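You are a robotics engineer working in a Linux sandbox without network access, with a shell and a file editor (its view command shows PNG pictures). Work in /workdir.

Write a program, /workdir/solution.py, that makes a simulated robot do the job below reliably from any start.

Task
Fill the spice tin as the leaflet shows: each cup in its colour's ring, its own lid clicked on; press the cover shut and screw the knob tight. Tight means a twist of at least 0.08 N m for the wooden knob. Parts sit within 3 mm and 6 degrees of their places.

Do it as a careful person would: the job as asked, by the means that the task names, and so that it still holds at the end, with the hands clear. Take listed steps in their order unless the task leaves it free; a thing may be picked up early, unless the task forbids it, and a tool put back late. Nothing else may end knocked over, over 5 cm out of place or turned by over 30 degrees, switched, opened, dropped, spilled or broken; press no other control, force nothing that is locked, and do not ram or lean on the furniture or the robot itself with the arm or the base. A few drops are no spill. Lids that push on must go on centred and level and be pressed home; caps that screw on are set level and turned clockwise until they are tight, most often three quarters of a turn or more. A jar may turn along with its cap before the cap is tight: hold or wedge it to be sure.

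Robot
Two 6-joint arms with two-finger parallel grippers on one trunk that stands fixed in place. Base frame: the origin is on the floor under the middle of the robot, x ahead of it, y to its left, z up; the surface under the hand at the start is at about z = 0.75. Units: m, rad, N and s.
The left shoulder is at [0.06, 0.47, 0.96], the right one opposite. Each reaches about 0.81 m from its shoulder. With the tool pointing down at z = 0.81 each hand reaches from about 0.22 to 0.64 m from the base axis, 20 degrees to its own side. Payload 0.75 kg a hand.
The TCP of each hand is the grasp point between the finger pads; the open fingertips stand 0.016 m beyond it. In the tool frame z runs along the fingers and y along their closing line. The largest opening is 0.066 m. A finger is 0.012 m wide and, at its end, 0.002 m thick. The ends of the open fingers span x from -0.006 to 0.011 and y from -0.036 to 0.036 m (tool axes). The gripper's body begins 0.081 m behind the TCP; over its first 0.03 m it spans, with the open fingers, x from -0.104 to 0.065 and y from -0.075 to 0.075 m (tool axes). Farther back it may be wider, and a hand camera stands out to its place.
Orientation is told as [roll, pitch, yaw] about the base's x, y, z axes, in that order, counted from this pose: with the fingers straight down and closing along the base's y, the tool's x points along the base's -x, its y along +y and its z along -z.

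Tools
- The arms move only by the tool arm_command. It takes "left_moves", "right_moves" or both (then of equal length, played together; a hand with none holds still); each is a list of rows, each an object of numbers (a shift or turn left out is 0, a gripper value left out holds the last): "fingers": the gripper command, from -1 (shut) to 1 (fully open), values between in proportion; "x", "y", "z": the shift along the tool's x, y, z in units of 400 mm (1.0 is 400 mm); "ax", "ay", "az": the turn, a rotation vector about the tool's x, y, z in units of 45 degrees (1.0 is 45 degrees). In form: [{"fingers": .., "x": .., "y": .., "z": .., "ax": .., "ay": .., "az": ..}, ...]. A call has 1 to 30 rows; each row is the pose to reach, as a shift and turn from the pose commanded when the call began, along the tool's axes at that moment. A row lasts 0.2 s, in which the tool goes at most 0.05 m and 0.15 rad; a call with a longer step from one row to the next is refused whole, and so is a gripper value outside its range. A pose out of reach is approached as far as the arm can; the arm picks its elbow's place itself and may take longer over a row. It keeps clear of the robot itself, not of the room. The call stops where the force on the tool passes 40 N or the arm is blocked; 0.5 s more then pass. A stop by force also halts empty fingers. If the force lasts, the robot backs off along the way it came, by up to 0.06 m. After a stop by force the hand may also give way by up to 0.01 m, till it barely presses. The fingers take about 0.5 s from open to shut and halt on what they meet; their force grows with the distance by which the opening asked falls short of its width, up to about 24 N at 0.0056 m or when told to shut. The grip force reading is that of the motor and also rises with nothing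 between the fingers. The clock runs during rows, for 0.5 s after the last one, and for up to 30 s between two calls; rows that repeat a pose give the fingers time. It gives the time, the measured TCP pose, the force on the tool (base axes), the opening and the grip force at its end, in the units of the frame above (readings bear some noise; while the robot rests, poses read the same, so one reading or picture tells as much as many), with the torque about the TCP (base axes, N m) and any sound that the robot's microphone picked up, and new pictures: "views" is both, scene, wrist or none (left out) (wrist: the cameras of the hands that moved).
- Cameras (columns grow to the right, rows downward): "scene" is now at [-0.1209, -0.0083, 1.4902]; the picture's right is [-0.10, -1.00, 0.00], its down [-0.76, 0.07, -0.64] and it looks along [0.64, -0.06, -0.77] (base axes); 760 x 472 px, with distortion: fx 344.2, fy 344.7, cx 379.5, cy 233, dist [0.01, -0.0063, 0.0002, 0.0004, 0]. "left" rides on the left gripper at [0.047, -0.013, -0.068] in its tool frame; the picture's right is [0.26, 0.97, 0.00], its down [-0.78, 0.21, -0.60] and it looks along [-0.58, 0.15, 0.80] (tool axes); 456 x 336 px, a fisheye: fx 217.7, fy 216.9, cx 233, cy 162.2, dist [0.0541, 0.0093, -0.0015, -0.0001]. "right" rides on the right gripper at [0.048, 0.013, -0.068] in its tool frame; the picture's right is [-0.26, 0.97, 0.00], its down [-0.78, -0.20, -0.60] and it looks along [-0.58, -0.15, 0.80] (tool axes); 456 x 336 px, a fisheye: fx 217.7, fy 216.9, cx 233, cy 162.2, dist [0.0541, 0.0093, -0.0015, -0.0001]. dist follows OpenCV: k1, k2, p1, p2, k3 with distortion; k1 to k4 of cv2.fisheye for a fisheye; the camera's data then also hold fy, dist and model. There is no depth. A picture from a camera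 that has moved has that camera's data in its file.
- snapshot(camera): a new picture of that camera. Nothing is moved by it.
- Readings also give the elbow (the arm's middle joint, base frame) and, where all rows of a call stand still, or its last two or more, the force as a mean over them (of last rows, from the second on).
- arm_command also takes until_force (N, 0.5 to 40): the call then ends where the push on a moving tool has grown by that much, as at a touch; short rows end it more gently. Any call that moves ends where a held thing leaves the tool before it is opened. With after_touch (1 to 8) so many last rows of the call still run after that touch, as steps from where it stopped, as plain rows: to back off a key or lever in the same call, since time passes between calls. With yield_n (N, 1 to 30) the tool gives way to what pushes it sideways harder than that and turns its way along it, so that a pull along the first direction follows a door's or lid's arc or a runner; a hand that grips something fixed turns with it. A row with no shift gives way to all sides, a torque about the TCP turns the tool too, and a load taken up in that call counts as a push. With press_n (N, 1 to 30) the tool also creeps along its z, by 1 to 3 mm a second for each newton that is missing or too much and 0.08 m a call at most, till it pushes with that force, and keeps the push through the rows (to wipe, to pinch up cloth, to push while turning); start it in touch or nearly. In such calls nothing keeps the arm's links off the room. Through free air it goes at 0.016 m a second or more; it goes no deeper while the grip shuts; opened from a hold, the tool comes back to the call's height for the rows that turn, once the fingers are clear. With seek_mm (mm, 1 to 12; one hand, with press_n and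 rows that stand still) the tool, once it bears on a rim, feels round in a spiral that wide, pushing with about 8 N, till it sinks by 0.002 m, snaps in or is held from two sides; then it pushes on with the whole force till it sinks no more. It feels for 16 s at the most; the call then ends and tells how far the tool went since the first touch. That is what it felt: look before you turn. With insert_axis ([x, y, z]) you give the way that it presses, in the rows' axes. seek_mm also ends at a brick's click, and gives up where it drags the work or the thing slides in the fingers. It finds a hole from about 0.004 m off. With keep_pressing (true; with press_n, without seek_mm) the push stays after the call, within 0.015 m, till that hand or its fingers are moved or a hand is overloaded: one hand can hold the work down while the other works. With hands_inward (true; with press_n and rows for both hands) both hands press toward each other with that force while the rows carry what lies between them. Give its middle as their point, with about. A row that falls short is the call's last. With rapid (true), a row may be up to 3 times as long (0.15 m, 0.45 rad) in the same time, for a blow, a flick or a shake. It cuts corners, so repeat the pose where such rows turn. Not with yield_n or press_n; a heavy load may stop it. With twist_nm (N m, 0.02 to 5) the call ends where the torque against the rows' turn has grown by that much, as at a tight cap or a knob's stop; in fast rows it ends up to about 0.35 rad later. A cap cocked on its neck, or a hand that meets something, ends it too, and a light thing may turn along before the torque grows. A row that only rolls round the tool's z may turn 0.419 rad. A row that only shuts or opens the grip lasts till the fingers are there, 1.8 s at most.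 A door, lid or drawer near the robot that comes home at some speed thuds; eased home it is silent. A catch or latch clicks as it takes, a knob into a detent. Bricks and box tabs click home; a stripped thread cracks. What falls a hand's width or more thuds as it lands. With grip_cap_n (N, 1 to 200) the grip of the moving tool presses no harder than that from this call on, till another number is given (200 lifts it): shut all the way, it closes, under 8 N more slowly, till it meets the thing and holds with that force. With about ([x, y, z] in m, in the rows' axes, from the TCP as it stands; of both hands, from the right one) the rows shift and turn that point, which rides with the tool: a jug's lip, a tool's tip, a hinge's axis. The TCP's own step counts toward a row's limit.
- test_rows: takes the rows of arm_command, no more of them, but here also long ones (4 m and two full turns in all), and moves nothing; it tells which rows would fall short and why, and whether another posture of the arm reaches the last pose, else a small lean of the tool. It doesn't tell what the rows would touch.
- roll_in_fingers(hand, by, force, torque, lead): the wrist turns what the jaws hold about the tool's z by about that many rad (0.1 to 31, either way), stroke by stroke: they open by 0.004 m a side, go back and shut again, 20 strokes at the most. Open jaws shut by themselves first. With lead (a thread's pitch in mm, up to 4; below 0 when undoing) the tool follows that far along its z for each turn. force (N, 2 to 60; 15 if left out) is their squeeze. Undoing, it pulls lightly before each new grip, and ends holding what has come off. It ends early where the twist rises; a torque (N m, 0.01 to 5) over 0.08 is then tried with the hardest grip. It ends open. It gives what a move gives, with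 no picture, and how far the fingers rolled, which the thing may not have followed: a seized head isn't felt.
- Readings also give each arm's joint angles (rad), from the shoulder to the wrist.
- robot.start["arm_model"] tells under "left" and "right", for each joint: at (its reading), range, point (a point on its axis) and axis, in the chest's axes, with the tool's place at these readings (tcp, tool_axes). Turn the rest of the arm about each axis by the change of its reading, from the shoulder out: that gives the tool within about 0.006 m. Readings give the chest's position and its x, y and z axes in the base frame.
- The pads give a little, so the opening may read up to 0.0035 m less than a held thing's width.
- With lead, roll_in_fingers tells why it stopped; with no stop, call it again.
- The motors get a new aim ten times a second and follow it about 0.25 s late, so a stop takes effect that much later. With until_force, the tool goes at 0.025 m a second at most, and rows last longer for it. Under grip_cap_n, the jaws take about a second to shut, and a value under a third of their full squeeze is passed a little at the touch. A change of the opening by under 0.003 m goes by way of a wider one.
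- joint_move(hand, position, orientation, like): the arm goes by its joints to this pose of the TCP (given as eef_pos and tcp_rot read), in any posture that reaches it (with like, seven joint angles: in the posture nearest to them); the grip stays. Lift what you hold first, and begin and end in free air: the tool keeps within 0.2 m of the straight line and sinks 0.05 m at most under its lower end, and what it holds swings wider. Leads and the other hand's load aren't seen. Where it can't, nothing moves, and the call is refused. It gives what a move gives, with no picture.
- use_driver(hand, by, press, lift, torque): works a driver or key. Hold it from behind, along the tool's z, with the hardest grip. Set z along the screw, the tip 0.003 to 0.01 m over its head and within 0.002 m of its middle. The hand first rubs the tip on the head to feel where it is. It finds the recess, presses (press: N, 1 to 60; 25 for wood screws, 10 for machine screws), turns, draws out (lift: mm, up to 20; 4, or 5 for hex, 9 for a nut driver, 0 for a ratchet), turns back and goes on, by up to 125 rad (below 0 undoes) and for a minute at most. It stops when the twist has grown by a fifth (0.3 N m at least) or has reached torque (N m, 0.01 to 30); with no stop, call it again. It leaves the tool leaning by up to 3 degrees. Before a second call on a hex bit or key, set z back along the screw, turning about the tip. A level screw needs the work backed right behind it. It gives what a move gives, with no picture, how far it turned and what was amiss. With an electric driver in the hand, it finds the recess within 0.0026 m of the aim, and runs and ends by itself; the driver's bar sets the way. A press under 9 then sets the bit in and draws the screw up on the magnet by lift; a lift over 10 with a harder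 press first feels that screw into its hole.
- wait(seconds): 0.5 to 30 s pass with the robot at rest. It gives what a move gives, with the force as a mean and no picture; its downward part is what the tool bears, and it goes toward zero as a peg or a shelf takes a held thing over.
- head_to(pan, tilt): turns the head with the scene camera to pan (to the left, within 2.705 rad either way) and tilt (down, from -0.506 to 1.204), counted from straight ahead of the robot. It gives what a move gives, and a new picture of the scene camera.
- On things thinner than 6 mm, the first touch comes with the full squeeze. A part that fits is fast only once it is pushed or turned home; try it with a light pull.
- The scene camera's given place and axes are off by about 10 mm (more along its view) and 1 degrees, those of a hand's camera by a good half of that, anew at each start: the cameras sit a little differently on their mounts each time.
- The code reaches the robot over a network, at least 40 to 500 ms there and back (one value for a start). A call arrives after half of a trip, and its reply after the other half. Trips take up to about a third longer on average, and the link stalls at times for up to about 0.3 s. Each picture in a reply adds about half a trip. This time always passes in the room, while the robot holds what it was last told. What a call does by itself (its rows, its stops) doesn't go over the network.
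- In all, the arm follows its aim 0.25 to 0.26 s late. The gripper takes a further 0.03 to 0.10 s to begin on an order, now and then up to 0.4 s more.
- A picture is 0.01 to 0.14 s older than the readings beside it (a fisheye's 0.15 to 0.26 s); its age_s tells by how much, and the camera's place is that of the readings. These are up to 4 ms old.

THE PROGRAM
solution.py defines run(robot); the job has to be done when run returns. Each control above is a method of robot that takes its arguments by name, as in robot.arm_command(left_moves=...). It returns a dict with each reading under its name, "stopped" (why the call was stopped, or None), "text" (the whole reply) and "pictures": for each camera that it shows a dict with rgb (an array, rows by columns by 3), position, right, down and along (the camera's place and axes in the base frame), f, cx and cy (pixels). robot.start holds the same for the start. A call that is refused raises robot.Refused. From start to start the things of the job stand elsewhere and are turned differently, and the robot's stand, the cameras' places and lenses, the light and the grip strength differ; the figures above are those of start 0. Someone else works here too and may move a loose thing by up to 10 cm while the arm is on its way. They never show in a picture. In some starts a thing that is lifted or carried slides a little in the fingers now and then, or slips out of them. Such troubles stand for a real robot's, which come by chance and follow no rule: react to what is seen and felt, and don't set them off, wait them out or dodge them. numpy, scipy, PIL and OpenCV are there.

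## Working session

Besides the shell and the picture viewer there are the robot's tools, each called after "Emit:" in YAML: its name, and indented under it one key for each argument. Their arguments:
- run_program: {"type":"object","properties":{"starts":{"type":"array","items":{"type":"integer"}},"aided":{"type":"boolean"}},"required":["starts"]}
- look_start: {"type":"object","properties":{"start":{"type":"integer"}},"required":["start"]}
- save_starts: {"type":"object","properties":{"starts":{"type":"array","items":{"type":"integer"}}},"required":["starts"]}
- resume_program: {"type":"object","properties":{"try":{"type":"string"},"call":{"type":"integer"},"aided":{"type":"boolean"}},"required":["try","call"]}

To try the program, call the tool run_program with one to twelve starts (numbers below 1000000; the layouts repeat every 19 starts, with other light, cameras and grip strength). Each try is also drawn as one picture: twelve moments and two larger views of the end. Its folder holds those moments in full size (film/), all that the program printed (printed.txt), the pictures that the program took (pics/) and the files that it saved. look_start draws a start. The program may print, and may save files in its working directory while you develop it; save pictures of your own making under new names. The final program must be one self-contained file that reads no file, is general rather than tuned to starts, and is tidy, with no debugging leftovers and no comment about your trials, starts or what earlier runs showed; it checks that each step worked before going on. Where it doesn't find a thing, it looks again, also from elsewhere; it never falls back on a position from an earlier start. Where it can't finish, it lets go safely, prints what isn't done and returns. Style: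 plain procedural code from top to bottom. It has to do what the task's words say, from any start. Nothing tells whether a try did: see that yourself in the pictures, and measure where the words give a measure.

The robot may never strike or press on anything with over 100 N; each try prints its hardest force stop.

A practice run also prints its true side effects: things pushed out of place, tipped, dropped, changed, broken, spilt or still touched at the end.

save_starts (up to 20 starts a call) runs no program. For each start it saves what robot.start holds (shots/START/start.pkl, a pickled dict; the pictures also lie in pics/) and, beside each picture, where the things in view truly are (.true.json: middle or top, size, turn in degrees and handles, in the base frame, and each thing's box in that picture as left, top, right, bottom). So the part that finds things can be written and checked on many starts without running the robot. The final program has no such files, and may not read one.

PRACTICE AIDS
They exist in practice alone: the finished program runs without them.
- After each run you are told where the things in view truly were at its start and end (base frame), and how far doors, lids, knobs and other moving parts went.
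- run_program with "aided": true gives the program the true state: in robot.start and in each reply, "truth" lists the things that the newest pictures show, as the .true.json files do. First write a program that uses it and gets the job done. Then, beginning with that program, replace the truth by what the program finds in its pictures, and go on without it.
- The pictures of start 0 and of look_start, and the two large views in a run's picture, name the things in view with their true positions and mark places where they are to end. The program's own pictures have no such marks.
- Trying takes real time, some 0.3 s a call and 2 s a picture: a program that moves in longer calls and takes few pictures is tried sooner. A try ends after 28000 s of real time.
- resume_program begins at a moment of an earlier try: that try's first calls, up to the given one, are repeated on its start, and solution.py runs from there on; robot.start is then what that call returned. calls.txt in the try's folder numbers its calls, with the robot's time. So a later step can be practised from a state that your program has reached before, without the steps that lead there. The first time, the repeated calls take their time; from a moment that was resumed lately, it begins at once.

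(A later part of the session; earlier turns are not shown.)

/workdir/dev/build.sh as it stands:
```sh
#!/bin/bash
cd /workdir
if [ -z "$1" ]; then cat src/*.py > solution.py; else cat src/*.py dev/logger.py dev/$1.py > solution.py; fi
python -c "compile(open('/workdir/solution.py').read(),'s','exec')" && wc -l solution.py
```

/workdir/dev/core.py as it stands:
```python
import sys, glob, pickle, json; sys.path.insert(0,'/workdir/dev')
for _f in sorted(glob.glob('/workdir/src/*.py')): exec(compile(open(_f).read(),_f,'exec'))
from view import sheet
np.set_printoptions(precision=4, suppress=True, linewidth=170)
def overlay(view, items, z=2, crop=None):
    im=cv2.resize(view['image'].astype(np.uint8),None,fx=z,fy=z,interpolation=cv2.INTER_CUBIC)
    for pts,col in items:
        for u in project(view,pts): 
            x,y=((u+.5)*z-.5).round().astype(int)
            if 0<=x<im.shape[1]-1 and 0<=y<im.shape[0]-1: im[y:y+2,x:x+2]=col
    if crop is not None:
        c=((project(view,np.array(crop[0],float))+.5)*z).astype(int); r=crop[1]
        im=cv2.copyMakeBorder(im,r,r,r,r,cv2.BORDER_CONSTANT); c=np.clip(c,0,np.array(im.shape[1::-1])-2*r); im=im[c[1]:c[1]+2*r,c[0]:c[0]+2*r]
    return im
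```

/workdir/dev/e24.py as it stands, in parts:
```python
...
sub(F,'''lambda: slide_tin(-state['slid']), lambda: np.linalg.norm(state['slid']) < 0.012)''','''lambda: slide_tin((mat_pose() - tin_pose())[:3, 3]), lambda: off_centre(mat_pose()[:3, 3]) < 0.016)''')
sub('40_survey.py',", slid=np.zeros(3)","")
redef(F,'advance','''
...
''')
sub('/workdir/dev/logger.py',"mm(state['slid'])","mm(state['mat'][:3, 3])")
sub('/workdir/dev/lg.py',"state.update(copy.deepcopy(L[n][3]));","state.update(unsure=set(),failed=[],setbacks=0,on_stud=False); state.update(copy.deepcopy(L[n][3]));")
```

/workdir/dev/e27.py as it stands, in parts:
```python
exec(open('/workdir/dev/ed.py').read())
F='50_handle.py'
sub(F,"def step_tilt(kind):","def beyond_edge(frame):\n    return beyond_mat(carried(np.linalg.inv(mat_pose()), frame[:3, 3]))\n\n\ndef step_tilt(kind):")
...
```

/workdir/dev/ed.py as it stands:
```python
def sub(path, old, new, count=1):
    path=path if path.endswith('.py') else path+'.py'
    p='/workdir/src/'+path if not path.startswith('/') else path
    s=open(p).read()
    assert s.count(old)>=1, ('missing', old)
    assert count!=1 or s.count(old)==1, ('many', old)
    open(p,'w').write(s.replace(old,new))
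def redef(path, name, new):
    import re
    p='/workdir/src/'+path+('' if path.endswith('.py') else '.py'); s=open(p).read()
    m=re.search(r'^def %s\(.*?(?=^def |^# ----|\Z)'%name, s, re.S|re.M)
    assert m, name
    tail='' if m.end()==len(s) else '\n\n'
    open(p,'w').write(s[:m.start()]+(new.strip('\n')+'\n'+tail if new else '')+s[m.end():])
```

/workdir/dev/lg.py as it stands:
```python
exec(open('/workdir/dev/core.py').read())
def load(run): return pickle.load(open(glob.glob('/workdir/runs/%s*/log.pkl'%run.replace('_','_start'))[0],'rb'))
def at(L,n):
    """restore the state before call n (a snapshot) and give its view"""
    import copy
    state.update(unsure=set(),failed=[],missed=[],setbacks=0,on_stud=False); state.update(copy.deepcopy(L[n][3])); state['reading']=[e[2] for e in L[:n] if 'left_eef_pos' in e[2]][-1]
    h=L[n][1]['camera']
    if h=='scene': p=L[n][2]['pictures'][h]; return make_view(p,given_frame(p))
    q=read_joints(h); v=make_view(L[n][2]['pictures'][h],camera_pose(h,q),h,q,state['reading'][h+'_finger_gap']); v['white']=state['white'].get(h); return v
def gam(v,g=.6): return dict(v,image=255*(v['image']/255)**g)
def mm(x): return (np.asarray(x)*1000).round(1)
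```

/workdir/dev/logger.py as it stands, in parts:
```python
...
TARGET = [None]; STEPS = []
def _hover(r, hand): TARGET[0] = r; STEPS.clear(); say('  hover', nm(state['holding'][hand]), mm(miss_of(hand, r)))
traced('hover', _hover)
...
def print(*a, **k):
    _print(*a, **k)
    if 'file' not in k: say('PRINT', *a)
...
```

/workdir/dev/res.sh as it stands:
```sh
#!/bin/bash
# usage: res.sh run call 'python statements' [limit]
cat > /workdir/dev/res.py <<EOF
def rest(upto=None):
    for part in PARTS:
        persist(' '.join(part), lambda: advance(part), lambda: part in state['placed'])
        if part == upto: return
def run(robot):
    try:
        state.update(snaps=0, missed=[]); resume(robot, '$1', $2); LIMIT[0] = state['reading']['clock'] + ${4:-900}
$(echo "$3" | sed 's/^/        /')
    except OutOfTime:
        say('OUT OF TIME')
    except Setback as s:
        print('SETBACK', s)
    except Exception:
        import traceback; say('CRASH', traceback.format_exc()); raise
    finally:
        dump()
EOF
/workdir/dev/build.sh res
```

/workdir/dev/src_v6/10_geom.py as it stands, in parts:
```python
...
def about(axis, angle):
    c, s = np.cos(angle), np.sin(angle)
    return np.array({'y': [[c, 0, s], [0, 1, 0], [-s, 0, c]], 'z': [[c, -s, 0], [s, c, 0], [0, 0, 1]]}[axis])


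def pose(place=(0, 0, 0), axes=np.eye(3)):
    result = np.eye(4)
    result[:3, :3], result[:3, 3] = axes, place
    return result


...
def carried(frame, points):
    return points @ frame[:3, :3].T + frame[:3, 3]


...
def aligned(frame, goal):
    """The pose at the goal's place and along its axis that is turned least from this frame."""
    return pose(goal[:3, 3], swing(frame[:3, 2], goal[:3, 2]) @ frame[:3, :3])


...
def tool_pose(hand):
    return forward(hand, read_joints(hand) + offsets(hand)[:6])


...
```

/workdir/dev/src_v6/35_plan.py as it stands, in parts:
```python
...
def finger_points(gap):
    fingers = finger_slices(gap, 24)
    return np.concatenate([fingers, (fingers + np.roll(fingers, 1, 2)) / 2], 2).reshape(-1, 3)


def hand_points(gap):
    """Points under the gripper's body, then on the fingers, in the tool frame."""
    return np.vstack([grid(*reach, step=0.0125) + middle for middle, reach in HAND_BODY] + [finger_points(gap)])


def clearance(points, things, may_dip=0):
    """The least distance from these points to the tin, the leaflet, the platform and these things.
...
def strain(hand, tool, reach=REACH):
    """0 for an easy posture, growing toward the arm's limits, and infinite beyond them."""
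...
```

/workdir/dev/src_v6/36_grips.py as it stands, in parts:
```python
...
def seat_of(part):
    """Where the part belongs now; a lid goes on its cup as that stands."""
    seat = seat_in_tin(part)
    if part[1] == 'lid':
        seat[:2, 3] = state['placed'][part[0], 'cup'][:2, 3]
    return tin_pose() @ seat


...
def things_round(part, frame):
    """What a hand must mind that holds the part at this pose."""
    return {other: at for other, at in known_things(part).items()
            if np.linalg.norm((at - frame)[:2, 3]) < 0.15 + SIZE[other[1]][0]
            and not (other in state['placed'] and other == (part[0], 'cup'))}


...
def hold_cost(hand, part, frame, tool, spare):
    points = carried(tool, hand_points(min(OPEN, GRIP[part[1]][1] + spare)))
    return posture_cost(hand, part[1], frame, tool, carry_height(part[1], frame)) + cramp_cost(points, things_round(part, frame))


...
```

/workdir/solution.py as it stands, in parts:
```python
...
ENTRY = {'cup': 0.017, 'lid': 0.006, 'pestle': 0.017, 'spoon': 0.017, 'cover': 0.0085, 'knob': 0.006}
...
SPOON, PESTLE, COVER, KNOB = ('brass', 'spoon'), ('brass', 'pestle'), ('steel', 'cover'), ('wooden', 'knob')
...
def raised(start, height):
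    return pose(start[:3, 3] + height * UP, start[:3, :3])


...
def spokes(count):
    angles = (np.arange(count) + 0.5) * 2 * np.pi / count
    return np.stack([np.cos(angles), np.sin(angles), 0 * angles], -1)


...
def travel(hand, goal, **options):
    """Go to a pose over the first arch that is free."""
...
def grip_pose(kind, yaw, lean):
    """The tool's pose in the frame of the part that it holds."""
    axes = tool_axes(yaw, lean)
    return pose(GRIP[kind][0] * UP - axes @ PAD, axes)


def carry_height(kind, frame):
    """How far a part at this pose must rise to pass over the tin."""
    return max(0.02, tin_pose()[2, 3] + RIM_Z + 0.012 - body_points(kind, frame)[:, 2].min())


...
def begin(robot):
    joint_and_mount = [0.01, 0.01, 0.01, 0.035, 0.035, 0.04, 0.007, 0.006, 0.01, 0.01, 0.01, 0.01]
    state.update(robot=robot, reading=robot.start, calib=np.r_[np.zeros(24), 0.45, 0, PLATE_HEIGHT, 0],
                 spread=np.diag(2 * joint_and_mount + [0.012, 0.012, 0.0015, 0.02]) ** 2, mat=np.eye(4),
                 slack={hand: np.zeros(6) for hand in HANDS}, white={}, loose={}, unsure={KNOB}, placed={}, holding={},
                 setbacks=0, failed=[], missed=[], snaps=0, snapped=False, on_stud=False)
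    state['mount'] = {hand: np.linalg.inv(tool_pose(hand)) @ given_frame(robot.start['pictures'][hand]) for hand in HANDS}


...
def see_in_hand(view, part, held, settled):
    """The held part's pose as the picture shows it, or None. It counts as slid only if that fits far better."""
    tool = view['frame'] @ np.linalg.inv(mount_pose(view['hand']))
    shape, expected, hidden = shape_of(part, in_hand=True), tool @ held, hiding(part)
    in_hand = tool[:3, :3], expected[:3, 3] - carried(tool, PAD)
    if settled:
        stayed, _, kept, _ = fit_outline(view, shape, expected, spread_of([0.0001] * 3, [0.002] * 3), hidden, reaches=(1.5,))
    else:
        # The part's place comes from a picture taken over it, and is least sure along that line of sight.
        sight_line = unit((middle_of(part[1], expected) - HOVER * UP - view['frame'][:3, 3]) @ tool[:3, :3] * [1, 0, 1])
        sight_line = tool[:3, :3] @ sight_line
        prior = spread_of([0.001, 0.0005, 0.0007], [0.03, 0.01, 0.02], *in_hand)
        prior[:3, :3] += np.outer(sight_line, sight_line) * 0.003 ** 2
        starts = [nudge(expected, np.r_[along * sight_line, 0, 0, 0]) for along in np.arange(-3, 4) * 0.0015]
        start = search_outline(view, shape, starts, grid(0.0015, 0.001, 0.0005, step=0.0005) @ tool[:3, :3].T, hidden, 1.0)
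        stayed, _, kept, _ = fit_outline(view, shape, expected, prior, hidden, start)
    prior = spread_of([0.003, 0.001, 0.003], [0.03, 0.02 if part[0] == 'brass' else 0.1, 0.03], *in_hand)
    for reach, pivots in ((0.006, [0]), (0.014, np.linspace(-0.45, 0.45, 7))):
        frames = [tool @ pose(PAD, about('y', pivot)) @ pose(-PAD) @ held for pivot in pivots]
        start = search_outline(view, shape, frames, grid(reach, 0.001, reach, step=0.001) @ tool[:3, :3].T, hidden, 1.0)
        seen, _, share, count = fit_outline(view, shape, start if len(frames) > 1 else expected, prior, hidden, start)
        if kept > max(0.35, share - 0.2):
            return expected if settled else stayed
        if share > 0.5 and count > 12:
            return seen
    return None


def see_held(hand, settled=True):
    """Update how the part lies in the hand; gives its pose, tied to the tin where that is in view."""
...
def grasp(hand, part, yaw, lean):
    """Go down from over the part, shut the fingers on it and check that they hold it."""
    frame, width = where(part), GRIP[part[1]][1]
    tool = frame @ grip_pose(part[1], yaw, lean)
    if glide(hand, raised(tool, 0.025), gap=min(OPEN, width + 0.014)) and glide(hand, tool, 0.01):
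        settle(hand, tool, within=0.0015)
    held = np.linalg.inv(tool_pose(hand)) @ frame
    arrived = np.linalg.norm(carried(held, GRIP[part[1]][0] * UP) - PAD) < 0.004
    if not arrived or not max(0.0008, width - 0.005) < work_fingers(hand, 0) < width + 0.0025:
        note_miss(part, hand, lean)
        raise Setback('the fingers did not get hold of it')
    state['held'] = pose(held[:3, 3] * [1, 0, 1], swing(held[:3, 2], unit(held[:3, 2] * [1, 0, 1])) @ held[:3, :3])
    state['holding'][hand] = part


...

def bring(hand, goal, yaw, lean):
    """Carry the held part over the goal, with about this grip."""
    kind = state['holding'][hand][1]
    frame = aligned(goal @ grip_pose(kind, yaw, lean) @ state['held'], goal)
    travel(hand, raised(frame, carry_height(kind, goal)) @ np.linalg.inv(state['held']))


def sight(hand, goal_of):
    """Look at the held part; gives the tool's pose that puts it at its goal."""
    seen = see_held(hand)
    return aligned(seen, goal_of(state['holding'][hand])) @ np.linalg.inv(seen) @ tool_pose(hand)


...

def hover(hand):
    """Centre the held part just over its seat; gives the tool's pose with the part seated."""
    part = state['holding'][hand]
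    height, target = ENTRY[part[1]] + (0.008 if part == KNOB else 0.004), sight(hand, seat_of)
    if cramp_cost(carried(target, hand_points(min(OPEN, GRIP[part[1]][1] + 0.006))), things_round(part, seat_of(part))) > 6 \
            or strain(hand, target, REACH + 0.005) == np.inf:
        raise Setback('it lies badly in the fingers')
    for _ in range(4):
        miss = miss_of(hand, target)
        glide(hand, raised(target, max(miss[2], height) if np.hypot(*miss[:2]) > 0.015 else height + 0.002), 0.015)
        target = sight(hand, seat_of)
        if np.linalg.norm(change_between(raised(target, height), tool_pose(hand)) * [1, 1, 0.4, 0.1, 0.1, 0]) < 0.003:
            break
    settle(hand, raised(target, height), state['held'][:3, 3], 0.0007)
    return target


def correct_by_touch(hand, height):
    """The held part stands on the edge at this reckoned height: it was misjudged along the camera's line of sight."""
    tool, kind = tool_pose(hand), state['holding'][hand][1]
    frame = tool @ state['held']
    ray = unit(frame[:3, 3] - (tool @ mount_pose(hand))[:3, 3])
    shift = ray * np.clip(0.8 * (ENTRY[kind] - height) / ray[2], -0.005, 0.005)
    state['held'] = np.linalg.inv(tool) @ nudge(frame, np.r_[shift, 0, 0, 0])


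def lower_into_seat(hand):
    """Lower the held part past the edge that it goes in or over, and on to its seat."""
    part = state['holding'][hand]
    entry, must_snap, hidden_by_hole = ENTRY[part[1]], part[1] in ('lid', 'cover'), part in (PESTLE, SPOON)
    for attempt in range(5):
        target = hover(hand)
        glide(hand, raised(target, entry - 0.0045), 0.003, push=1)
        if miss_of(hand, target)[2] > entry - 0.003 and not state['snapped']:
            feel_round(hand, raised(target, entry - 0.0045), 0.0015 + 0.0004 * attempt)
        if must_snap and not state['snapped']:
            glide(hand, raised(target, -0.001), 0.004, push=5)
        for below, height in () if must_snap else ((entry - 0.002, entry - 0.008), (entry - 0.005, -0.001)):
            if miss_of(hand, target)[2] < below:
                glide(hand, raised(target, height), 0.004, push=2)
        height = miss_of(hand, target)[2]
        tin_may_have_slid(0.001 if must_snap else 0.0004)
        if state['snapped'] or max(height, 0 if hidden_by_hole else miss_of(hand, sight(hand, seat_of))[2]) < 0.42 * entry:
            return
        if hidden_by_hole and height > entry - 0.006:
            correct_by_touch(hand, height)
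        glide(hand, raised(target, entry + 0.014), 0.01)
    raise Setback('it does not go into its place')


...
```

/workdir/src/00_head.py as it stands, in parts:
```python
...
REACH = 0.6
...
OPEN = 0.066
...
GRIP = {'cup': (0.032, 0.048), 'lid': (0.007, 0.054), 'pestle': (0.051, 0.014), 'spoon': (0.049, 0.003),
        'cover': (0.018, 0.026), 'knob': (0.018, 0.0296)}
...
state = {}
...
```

```bash
cd /workdir; cat > dev/q19.py <<'EOF'
exec(open('/workdir/dev/lg.py').read())
for r,n in (('035_192',117),('035_199',570),('035_199',589),('035_199',609)):
    L=load(r); v=at(L,n); state.update(L[n+1][3]); h=v['hand']; part=state['holding'][h]
    goal=seat_of(part); fr=aligned(tool_pose(h)@state['held'],goal)
    print(r,n,mm(state['held'][:3,3]))
    for spin in np.arange(-4,5)*0.1:
        t=fr@pose(axes=about('z',spin))@np.linalg.inv(state['held'])
        pts=carried(t,hand_points(min(OPEN,GRIP[part[1]][1]+.006)))
        print('  %.1f: cl %.1f str %.2f cost %.2f'%(spin,1000*clearance(pts,things_round(part,goal),len(finger_points(0))),strain(h,t,REACH+.005),hold_cost(h,part,goal,t,.006)),end=';')
    print()
EOF
python dev/q19.py
```

```text
035_192 117 [17.2 -0.  35.8]
  -0.4: cl -1.7 str 0.35 cost 8.25;  -0.3: cl -1.7 str 0.27 cost 8.17;  -0.2: cl -1.7 str 0.20 cost 8.09;  -0.1: cl -1.7 str 0.12 cost 8.02;  0.0: cl -1.7 str 0.04 cost 7.94;  0.1: cl -1.7 str 0.04 cost 7.94;  0.2: cl -1.7 str 0.04 cost 7.94;  0.3: cl -1.7 str 0.04 cost 7.94;  0.4: cl -1.7 str 0.04 cost 7.94;
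035_199 570 [ 1.9 -0.4 18.6]
  -0.4: cl -3.9 str 0.01 cost inf;  -0.3: cl -0.6 str 0.00 cost 5.62;  -0.2: cl -0.6 str 0.00 cost 5.64;  -0.1: cl -0.7 str 0.00 cost 5.67;  0.0: cl -0.9 str 0.00 cost 6.16;  0.1: cl -1.2 str 0.00 cost 6.55;  0.2: cl -1.1 str 0.01 cost 6.45;  0.3: cl -1.3 str 0.01 cost 6.87;  0.4: cl -1.5 str 0.01 cost 7.16;
035_199 589 [ 5.  -0.5 19.9]
  -0.4: cl -1.8 str inf cost inf;  -0.3: cl -1.1 str inf cost inf;  -0.2: cl -0.3 str inf cost inf;  -0.1: cl 0.5 str inf cost inf;  0.0: cl 1.4 str inf cost inf;  0.1: cl -0.0 str 0.30 cost 5.22;  0.2: cl -1.6 str 0.23 cost 7.89;  0.3: cl -1.6 str 0.18 cost 7.85;  0.4: cl -1.3 str 0.16 cost 7.25;
035_199 609 [ 5.7 -0.5 18.8]
  -0.4: cl -1.8 str inf cost inf;  -0.3: cl -1.6 str inf cost inf;  -0.2: cl -0.6 str inf cost inf;  -0.1: cl 0.3 str inf cost inf;  0.0: cl 0.9 str 0.38 cost 3.70;  0.1: cl -0.4 str 0.31 cost 5.90;  0.2: cl -1.3 str 0.24 cost 7.43;  0.3: cl -1.4 str 0.18 cost 7.51;  0.4: cl -1.5 str 0.16 cost 7.72;
```

```bash
cd /workdir; python - <<'EOF'
exec(open('dev/ed.py').read())
redef('50_handle','bring','''
def bring(hand, goal, yaw, lean):
    """Carry the held part over the goal with about this grip, a round part turned as suits the way it lies in the fingers."""
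    part, to_tool = state['holding'][hand], np.linalg.inv(state['held'])
    planned = aligned(goal @ grip_pose(part[1], yaw, lean) @ state['held'], goal)
    tools = {spin: planned @ pose(axes=about('z', spin)) @ to_tool for spin in ([0] if part == SPOON else np.arange(-6, 7) * 0.05)}
    spin = min(tools, key=lambda spin: hold_cost(hand, part, goal, tools[spin], 0.006) + abs(spin))
    travel(hand, raised(tools[spin], carry_height(part[1], goal)))
''')
sub('50_handle','''def sight(hand, goal_of):
    """Look at the held part; gives the tool's pose that puts it at its goal."""
    seen = see_held(hand)
    return aligned(seen, goal_of(state['holding'][hand])) @ np.linalg.inv(seen) @ tool_pose(hand)
''','''def sight(hand, goal_of):
    """Look at the held part; gives the tool's pose that puts it at its goal."""
    seen = see_held(hand)
    return aligned(seen, goal_of(state['holding'][hand])) @ np.linalg.inv(seen) @ tool_pose(hand)
''')
sub('50_handle','''"""The held part's pose as the picture shows it, or None. It counts as slid only if that fits far better."""''','''"""The held part's pose as the picture shows it, or None. Unless it was bumped, it counts as slid only if that fits far better."""''')
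sub('50_handle',"if kept > max(0.35, share - 0.2):","if kept > max(0.35, share - (0.04 if state['bumped'] else 0.2)):")
sub('50_handle',"    state['holding'][hand] = part\n","    state['holding'][hand], state['bumped'] = part, False\n")
sub('40_survey',"snapped=False, ","snapped=False, bumped=False, ")
sub('60_job','''def hover(hand):
    """Centre the held part just over its seat; gives the tool's pose with the part seated."""
    part = state['holding'][hand]
    height, target = ENTRY[part[1]] + (0.008 if part == KNOB else 0.004), sight(hand, seat_of)
''','''def hover(hand, aside=np.zeros(3)):
    """Centre the held part just over its seat, or that much aside; gives the tool's pose with the part seated."""
    part = state['holding'][hand]
    height, target = ENTRY[part[1]] + (0.008 if part == KNOB else 0.004), pose(aside) @ sight(hand, seat_of)
''')
sub('60_job',"        target = sight(hand, seat_of)\n        if np.linalg.norm(change","        target = pose(aside) @ sight(hand, seat_of)\n        if np.linalg.norm(change")
sub('60_job','''    """Lower the held part past the edge that it goes in or over, and on to its seat."""''','''    """Lower the held part past the edge that it goes in or over, and on to its seat. Later attempts aim round the seat."""''')
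sub('60_job','''    for attempt in range(5):
        target = hover(hand)
''','''    for attempt, aside in enumerate([np.zeros(3)] * 2 + list(spokes(4)[[0, 2, 1, 3]] * (0.001 if hidden_by_hole else 0.0018))):
        target = hover(hand, aside)
''')
sub('60_job',"0.0015 + 0.0004 * attempt)","0.0025 if attempt else 0.0015)")
sub('60_job','''            correct_by_touch(hand, height)
''','''            correct_by_touch(hand, height)
        state['bumped'] = not hidden_by_hole
''')
sub('/workdir/dev/logger.py',"def _hover(r, hand):","def _hover(r, hand, *a):")
sub('/workdir/dev/lg.py',"missed=[],","missed=[],bumped=False,")
EOF
sed -i "s/missed=\[\])/missed=[], bumped=False)/" dev/res.sh; dev/res.sh 035_start199 393 "h='right'; p=('brown','lid'); bring(h, seat_of(p), -0.65, 0.0); seat_part(h, p)" 300;  cp solution.py /tmp/s1.py
```

```text
2048 solution.py
```

Emit:
resume_program:
  try: "035_start199"
  call: 393

```text
start 199: the program ran to its end; ended at 684 s after 17 calls; force stops 0; side effects: none; picture: runs/037_start199/film.png
truly, at the start (base frame, m): green spice cup middle [0.365, 0.185, 0.779], turned -59.0 degrees; brown spice cup middle [0.287, 0.329, 0.779], turned 168.0 degrees; yellow spice cup middle [0.348, 0.11, 0.779], turned 9.0 degrees; red spice cup middle [0.28, 0.11, 0.779], turned -90.0 degrees; blue spice cup middle [0.386, 0.377, 0.776], turned 145.0 degrees; orange spice cup middle [0.523, 0.171, 0.779], turned 105.0 degrees; black spice cup middle [0.442, 0.087, 0.779], turned 30.0 degrees; brass spice spoon middle [0.52, 0.29, 0.786], turned -90.0 degrees; brass pestle middle [0.52, 0.11, 0.787], turned -90.0 degrees; green cup lid middle [0.315, -0.225, 0.764], turned 75.0 degrees; brown cup lid middle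 [0.28, 0.2, 0.764], turned -90.0 degrees; yellow cup lid middle [0.274, -0.465, 0.764], turned 42.0 degrees; red cup lid middle [0.28, -0.36, 0.764], turned -90.0 degrees; blue cup lid middle [0.36, 0.29, 0.764], turned -90.0 degrees; orange cup lid middle [0.489, -0.212, 0.764], turned 0.0 degrees; black cup lid middle [0.495, 0.367, 0.762], turned -64.0 degrees
truly, at the end (base frame, m): green spice cup middle [0.396, -0.118, 0.783], turned 59.0 degrees; brown spice cup middle [0.452, -0.088, 0.783], turned -138.0 degrees; yellow spice cup middle [0.455, -0.024, 0.783], turned -8.0 degrees; red spice cup middle [0.401, 0.009, 0.783], turned -55.0 degrees; blue spice cup middle [0.344, -0.02, 0.783], turned 113.0 degrees; orange spice cup middle [0.342, -0.085, 0.783], turned -31.0 degrees; black spice cup middle [0.398, -0.055, 0.783], turned 37.0 degrees; brass spice spoon middle [0.353, -0.127, 0.79], turned -91.0 degrees; brass pestle middle [0.358, 0.02, 0.791], turned 118.0 degrees; green cup lid middle [0.315, -0.225, 0.764], turned 75.0 degrees; brown cup lid middle [0.452, -0.088, 0.804], turned -127.0 degrees; yellow cup lid middle [0.455, -0.024, 0.804], turned 167.0 degrees; red cup lid middle [0.28, -0.36, 0.764], turned -90.0 degrees; blue cup lid middle [0.36, 0.29, 0.764], turned -90.0 degrees; orange cup lid middle [0.489, -0.212, 0.764], turned 0.0 degrees; black cup lid middle [0.398, -0.055, 0.804], turned -140.0 degrees
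```

```bash
cd /workdir; grep -l "slipped\|left the tool" runs/*/say.txt runs/*/printed.txt 2>/dev/null | head; grep -h "heard" runs/03[025]*/say.txt | sed 's/.*heard: //' | sort | uniq -c; grep -H "in hand.*NEW" runs/03[25]*/say.txt | awk '{gsub(/\[|\]/," "); n=split($0,a," "); for(i=1;i<=n;i++) if(a[i]=="slid"){d=sqrt(a[i+1]^2+a[i+3]^2); if(d>3.5|| a[i+5]>100 || a[i+5]<-100) print}}' | sed 's/runs.//; s/.say.txt//; s/  */ /g' | cut -c1-140 | head -40; dev/build.sh full
```

```text
runs/025_start1/say.txt
runs/030_start63/say.txt
runs/030_start69/say.txt
runs/030_start72/say.txt
runs/032_start105/say.txt
runs/032_start113/say.txt
runs/030_start63/printed.txt
runs/030_start69/printed.txt
runs/030_start72/printed.txt
runs/032_start105/printed.txt
     17 pop
    272 snap
      1 thud, thud
      1 thud, thud, thud
032_start107: 44 124 in hand brass-pestle NEW 0.76/0.54 53 slid -3.4 -0.6 3.5 6.3 -28.9 -2.8 gap 12.9
032_start107: 161 322 in hand brown-cup NEW 0.83/0.44 62 slid 0.3 0. 3.6 2.3 1.9 -1.3 gap 46.4
032_start108: 427 734 in hand blue-lid NEW 0.90/0.31 76 slid 0.1 -0.2 6.4 0.8 -15.5 -0.1 gap 51.5
032_start109: 154 342 in hand brown-cup NEW 0.82/0.60 65 slid -0.6 0.3 3.7 -13.8 1.8 3.4 gap 46.0
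032_start111: 41 114 in hand brass-pestle NEW 0.68/0.42 50 slid -2.8 -0. 3.1 6.1 -20.2 0.3 gap 12.9
032_start111: 316 558 in hand brown-lid NEW 0.90/0.53 75 slid -0.8 0.4 4.5 -22.7 -60.1 5.5 near -0.1 0.3 3.5 -21.2 -3.9 3. gap 52.1
032_start113: 85 208 in hand brass-pestle NEW 0.72/0.50 53 slid -3.1 -1. 3.2 11.8 -30.3 -6.8 gap 12.9
032_start113: 105 236 in hand brass-spoon NEW 0.80/0.31 20 slid -7.4 -2. -2.1 27.5 -13.9 -0.5 near -1.6 -3.7 0.7 57.1 -2.1 -3.7 gap 3.2
032_start113: 498 862 in hand red-lid NEW 0.88/0.35 56 slid -2.9 -0.4 1.3 3.1 -163.7 0. gap 52.8
035_start192: 248 415 in hand green-cup NEW 0.86/0.32 72 slid 4.4 -0.3 7.7 2.6 -17.4 -1.6 near 0.7 -0.3 -0.1 3.8 1.5 -1.1 gap 47.0
035_start195: 375 619 in hand black-lid NEW 0.64/0.36 47 slid -3.8 1.2 -1.1 -8.4 59.1 1. gap 52.5
035_start197: 175 308 in hand red-cup NEW 0.83/0.21 69 slid 2.2 -0. 5.4 -4.5 11.5 1.1 gap 45.4
035_start197: 447 749 in hand steel-cover NEW 0.66/0.27 61 slid 1.8 0.3 -3.7 -25.5 12.1 0.2 gap 27.2
035_start197: 459 765 in hand steel-cover NEW 0.78/0.33 80 slid -4.1 -0. 3.4 -2.2 8.8 0.1 gap 27.2
035_start198: 100 207 in hand black-cup NEW 0.79/0.40 42 slid 2.8 0.2 -2.3 -13.4 23.4 6.6 gap 46.1
035_start198: 330 586 in hand black-lid NEW 0.95/0.56 77 slid -2.9 -0.1 7. 37.2 -101.6 -7.5 near -0.6 -0.3 2.9 7.5 -2.2 -1.6 gap 51.5
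035_start200: 303 638 in hand green-cup NEW 0.88/0.34 49 slid 3.2 0.3 -3.2 -5.7 107. 2. gap 47.0
035_start200: 586 1171 in hand blue-lid NEW 0.92/0.25 78 slid 1.5 0.3 3.9 -25. 38.3 8.6 gap 51.5
035_start205: 41 109 in hand brass-pestle NEW 0.86/0.40 66 slid -2.3 0.5 5.3 -0.8 -29.1 1.3 gap 13.0
035_start205: 279 556 in hand green-cup NEW 0.71/0.29 59 slid 2. -0.3 3.6 -5.7 13.4 2.8 gap 45.5
2042 solution.py
```

```bash
cd /workdir; for r in 025_start1 030_start63 030_start69 030_start72 032_start105 032_start113; do grep -H -B2 -A6 "slipped" runs/$r/say.txt | grep -v "    tin\|travel\|guesses" | sed 's/runs.//; s/.say.txt//; s/  */ /g' | cut -c1-160 | head -7; echo; done
```

```text
030_start63-[235 465] grasped black-cup tool [491.9 151.1 802.9] F [0.74, -0.21, 3.1] T [0.06, 0.02, 0.11] gap 45.2
030_start63-[236 465] ! arm_command stopped in row 5 (left hand): the held thing left the tool; the commanded pose is now the measured one stopped in row 5 (lef
030_start63:[236 468] PRINT black cup: it slipped out of the fingers
030_start63-[236 468] ADVANCE black-cup

030_start69-[89 181] grasped black-cup tool [528.9 306. 798.6] F [7.32, -2.74, -0.62] T [-0.01, 0.08, 0.03] gap 46.0
030_start69-[90 181] ! arm_command stopped in row 6 (left hand): the held thing left the tool; the commanded pose is now the measured one stopped in row 6 (left
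030_start69:[90 183] PRINT black cup: it slipped out of the fingers
030_start69-[90 183] ADVANCE black-cup
--
030_start69-[504 851] locate steel-cover True 0.55 88 col 1.00 moved [ 0.8 -1.1 0.6] tilt [-0. -0.]
030_start69-[508 856] grasped steel-cover tool [ 420.1 -508.8 788.1] F [-2.99, -0.57, 2.0] T [0.05, -0.2, -0.08] gap 27.4

030_start72-[106 220] hover brass-spoon [-0.4 0.2 21.9]
030_start72-[108 226] FEEL brass-spoon entry [-0.7 0.1 14.1] then [ 0.2 0.6 13.9] False tool [ 464.7 -191.8 829.9] F [-2.3, -2.2, 6.0] T [-0.04, 0.08, 0.07] gap
030_start72:[109 228] PRINT brass spoon: it slipped out of the fingers
030_start72-[109 228] ADVANCE brass-spoon

032_start105-[335 540] held seat [ 0. 223.4 70. ] tilt [ 5.3 13.5]
032_start105-[336 540] ! arm_command stopped in row 9 (right hand): the held thing left the tool; the commanded pose is now the measured one
032_start105:[336 543] PRINT orange cup: it slipped out of the fingers
032_start105-[336 543] ADVANCE orange-cup

032_start113-[35 101] locate brass-pestle True 0.79 0.79 moved [-0.9 2.6 0. ] tilt [-0.6 0.3] vs truth [-5.1 1.6 0.8] 0
032_start113-[42 109] grasped brass-pestle tool [512.5 10.6 822.6] F [4.86, 4.74, -0.45] T [0.02, 0.12, -0.06] gap 12.9
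032_start113:[43 111] PRINT brass pestle: it slipped out of the fingers
032_start113-[43 111] ADVANCE brass-pestle
032_start113-[44 111] ! arm_command stopped in row 1 (right hand): the held thing left the tool; the commanded pose is now the measured one
032_start113-[44 111] PRINT brass pestle: the right arm stopped in row 1 (right hand): the held thing left the tool; the commanded pose is now the measured one
032_start113-[44 111] ADVANCE brass-pestle
```

```bash
cd /workdir; cp -r src dev/src_v7; grep -n "GRIP" src/*.py | cut -c1-190
```

```text
src/00_head.py:53:GRIP = {'cup': (0.032, 0.048), 'lid': (0.007, 0.054), 'pestle': (0.051, 0.014), 'spoon': (0.049, 0.003),
src/30_motion.py:37:    if part and ('left the tool' in str(reading['stopped']) or reading[hand + '_finger_gap'] < 0.5 * GRIP[part[1]][1] - 0.002):
src/36_grips.py:20:    return pose(GRIP[kind][0] * UP - axes @ PAD, axes)
src/36_grips.py:58:    points = carried(tool, hand_points(min(OPEN, GRIP[part[1]][1] + spare)))
src/36_grips.py:67:    points, rise = hand_points(min(OPEN, GRIP[kind][1] + spare)), carry_height(kind, frame)
src/50_handle.py:152:    frame, width = where(part), GRIP[part[1]][1]
src/50_handle.py:157:    arrived = np.linalg.norm(carried(held, GRIP[part[1]][0] * UP) - PAD) < 0.004
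src/50_handle.py:178:    work_fingers(hand, min(OPEN, GRIP[part[1]][1] + spare))
src/60_job.py:16:    if cramp_cost(carried(target, hand_points(min(OPEN, GRIP[part[1]][1] + 0.006))), things_round(part, seat_of(part))) > 6 \
src/60_job.py:188:        if abs(work_fingers(hand, 0) - GRIP['knob'][1]) > 0.005:
```

```bash
cd /workdir; ls; wc -l src/*.py; cat dev/build.sh; ls runs | tail -5
```

```text
dev
mont.py
pics
runs
shots
show.py
show2.py
solution.py
src
start0
   76 src/00_head.py
  138 src/10_geom.py
  309 src/20_vision.py
  197 src/25_things.py
   87 src/28_tin.py
  123 src/30_motion.py
   89 src/35_plan.py
  132 src/36_grips.py
   98 src/40_survey.py
  211 src/50_handle.py
  118 src/55_search.py
  339 src/60_job.py
 1917 total
#!/bin/bash
cd /workdir
if [ -z "$1" ]; then cat src/*.py > solution.py; else cat src/*.py dev/logger.py dev/$1.py > solution.py; fi
python -c "compile(open('/workdir/solution.py').read(),'s','exec')" && wc -l solution.py
035_start200
035_start201
035_start205
036_start201
037_start199
```

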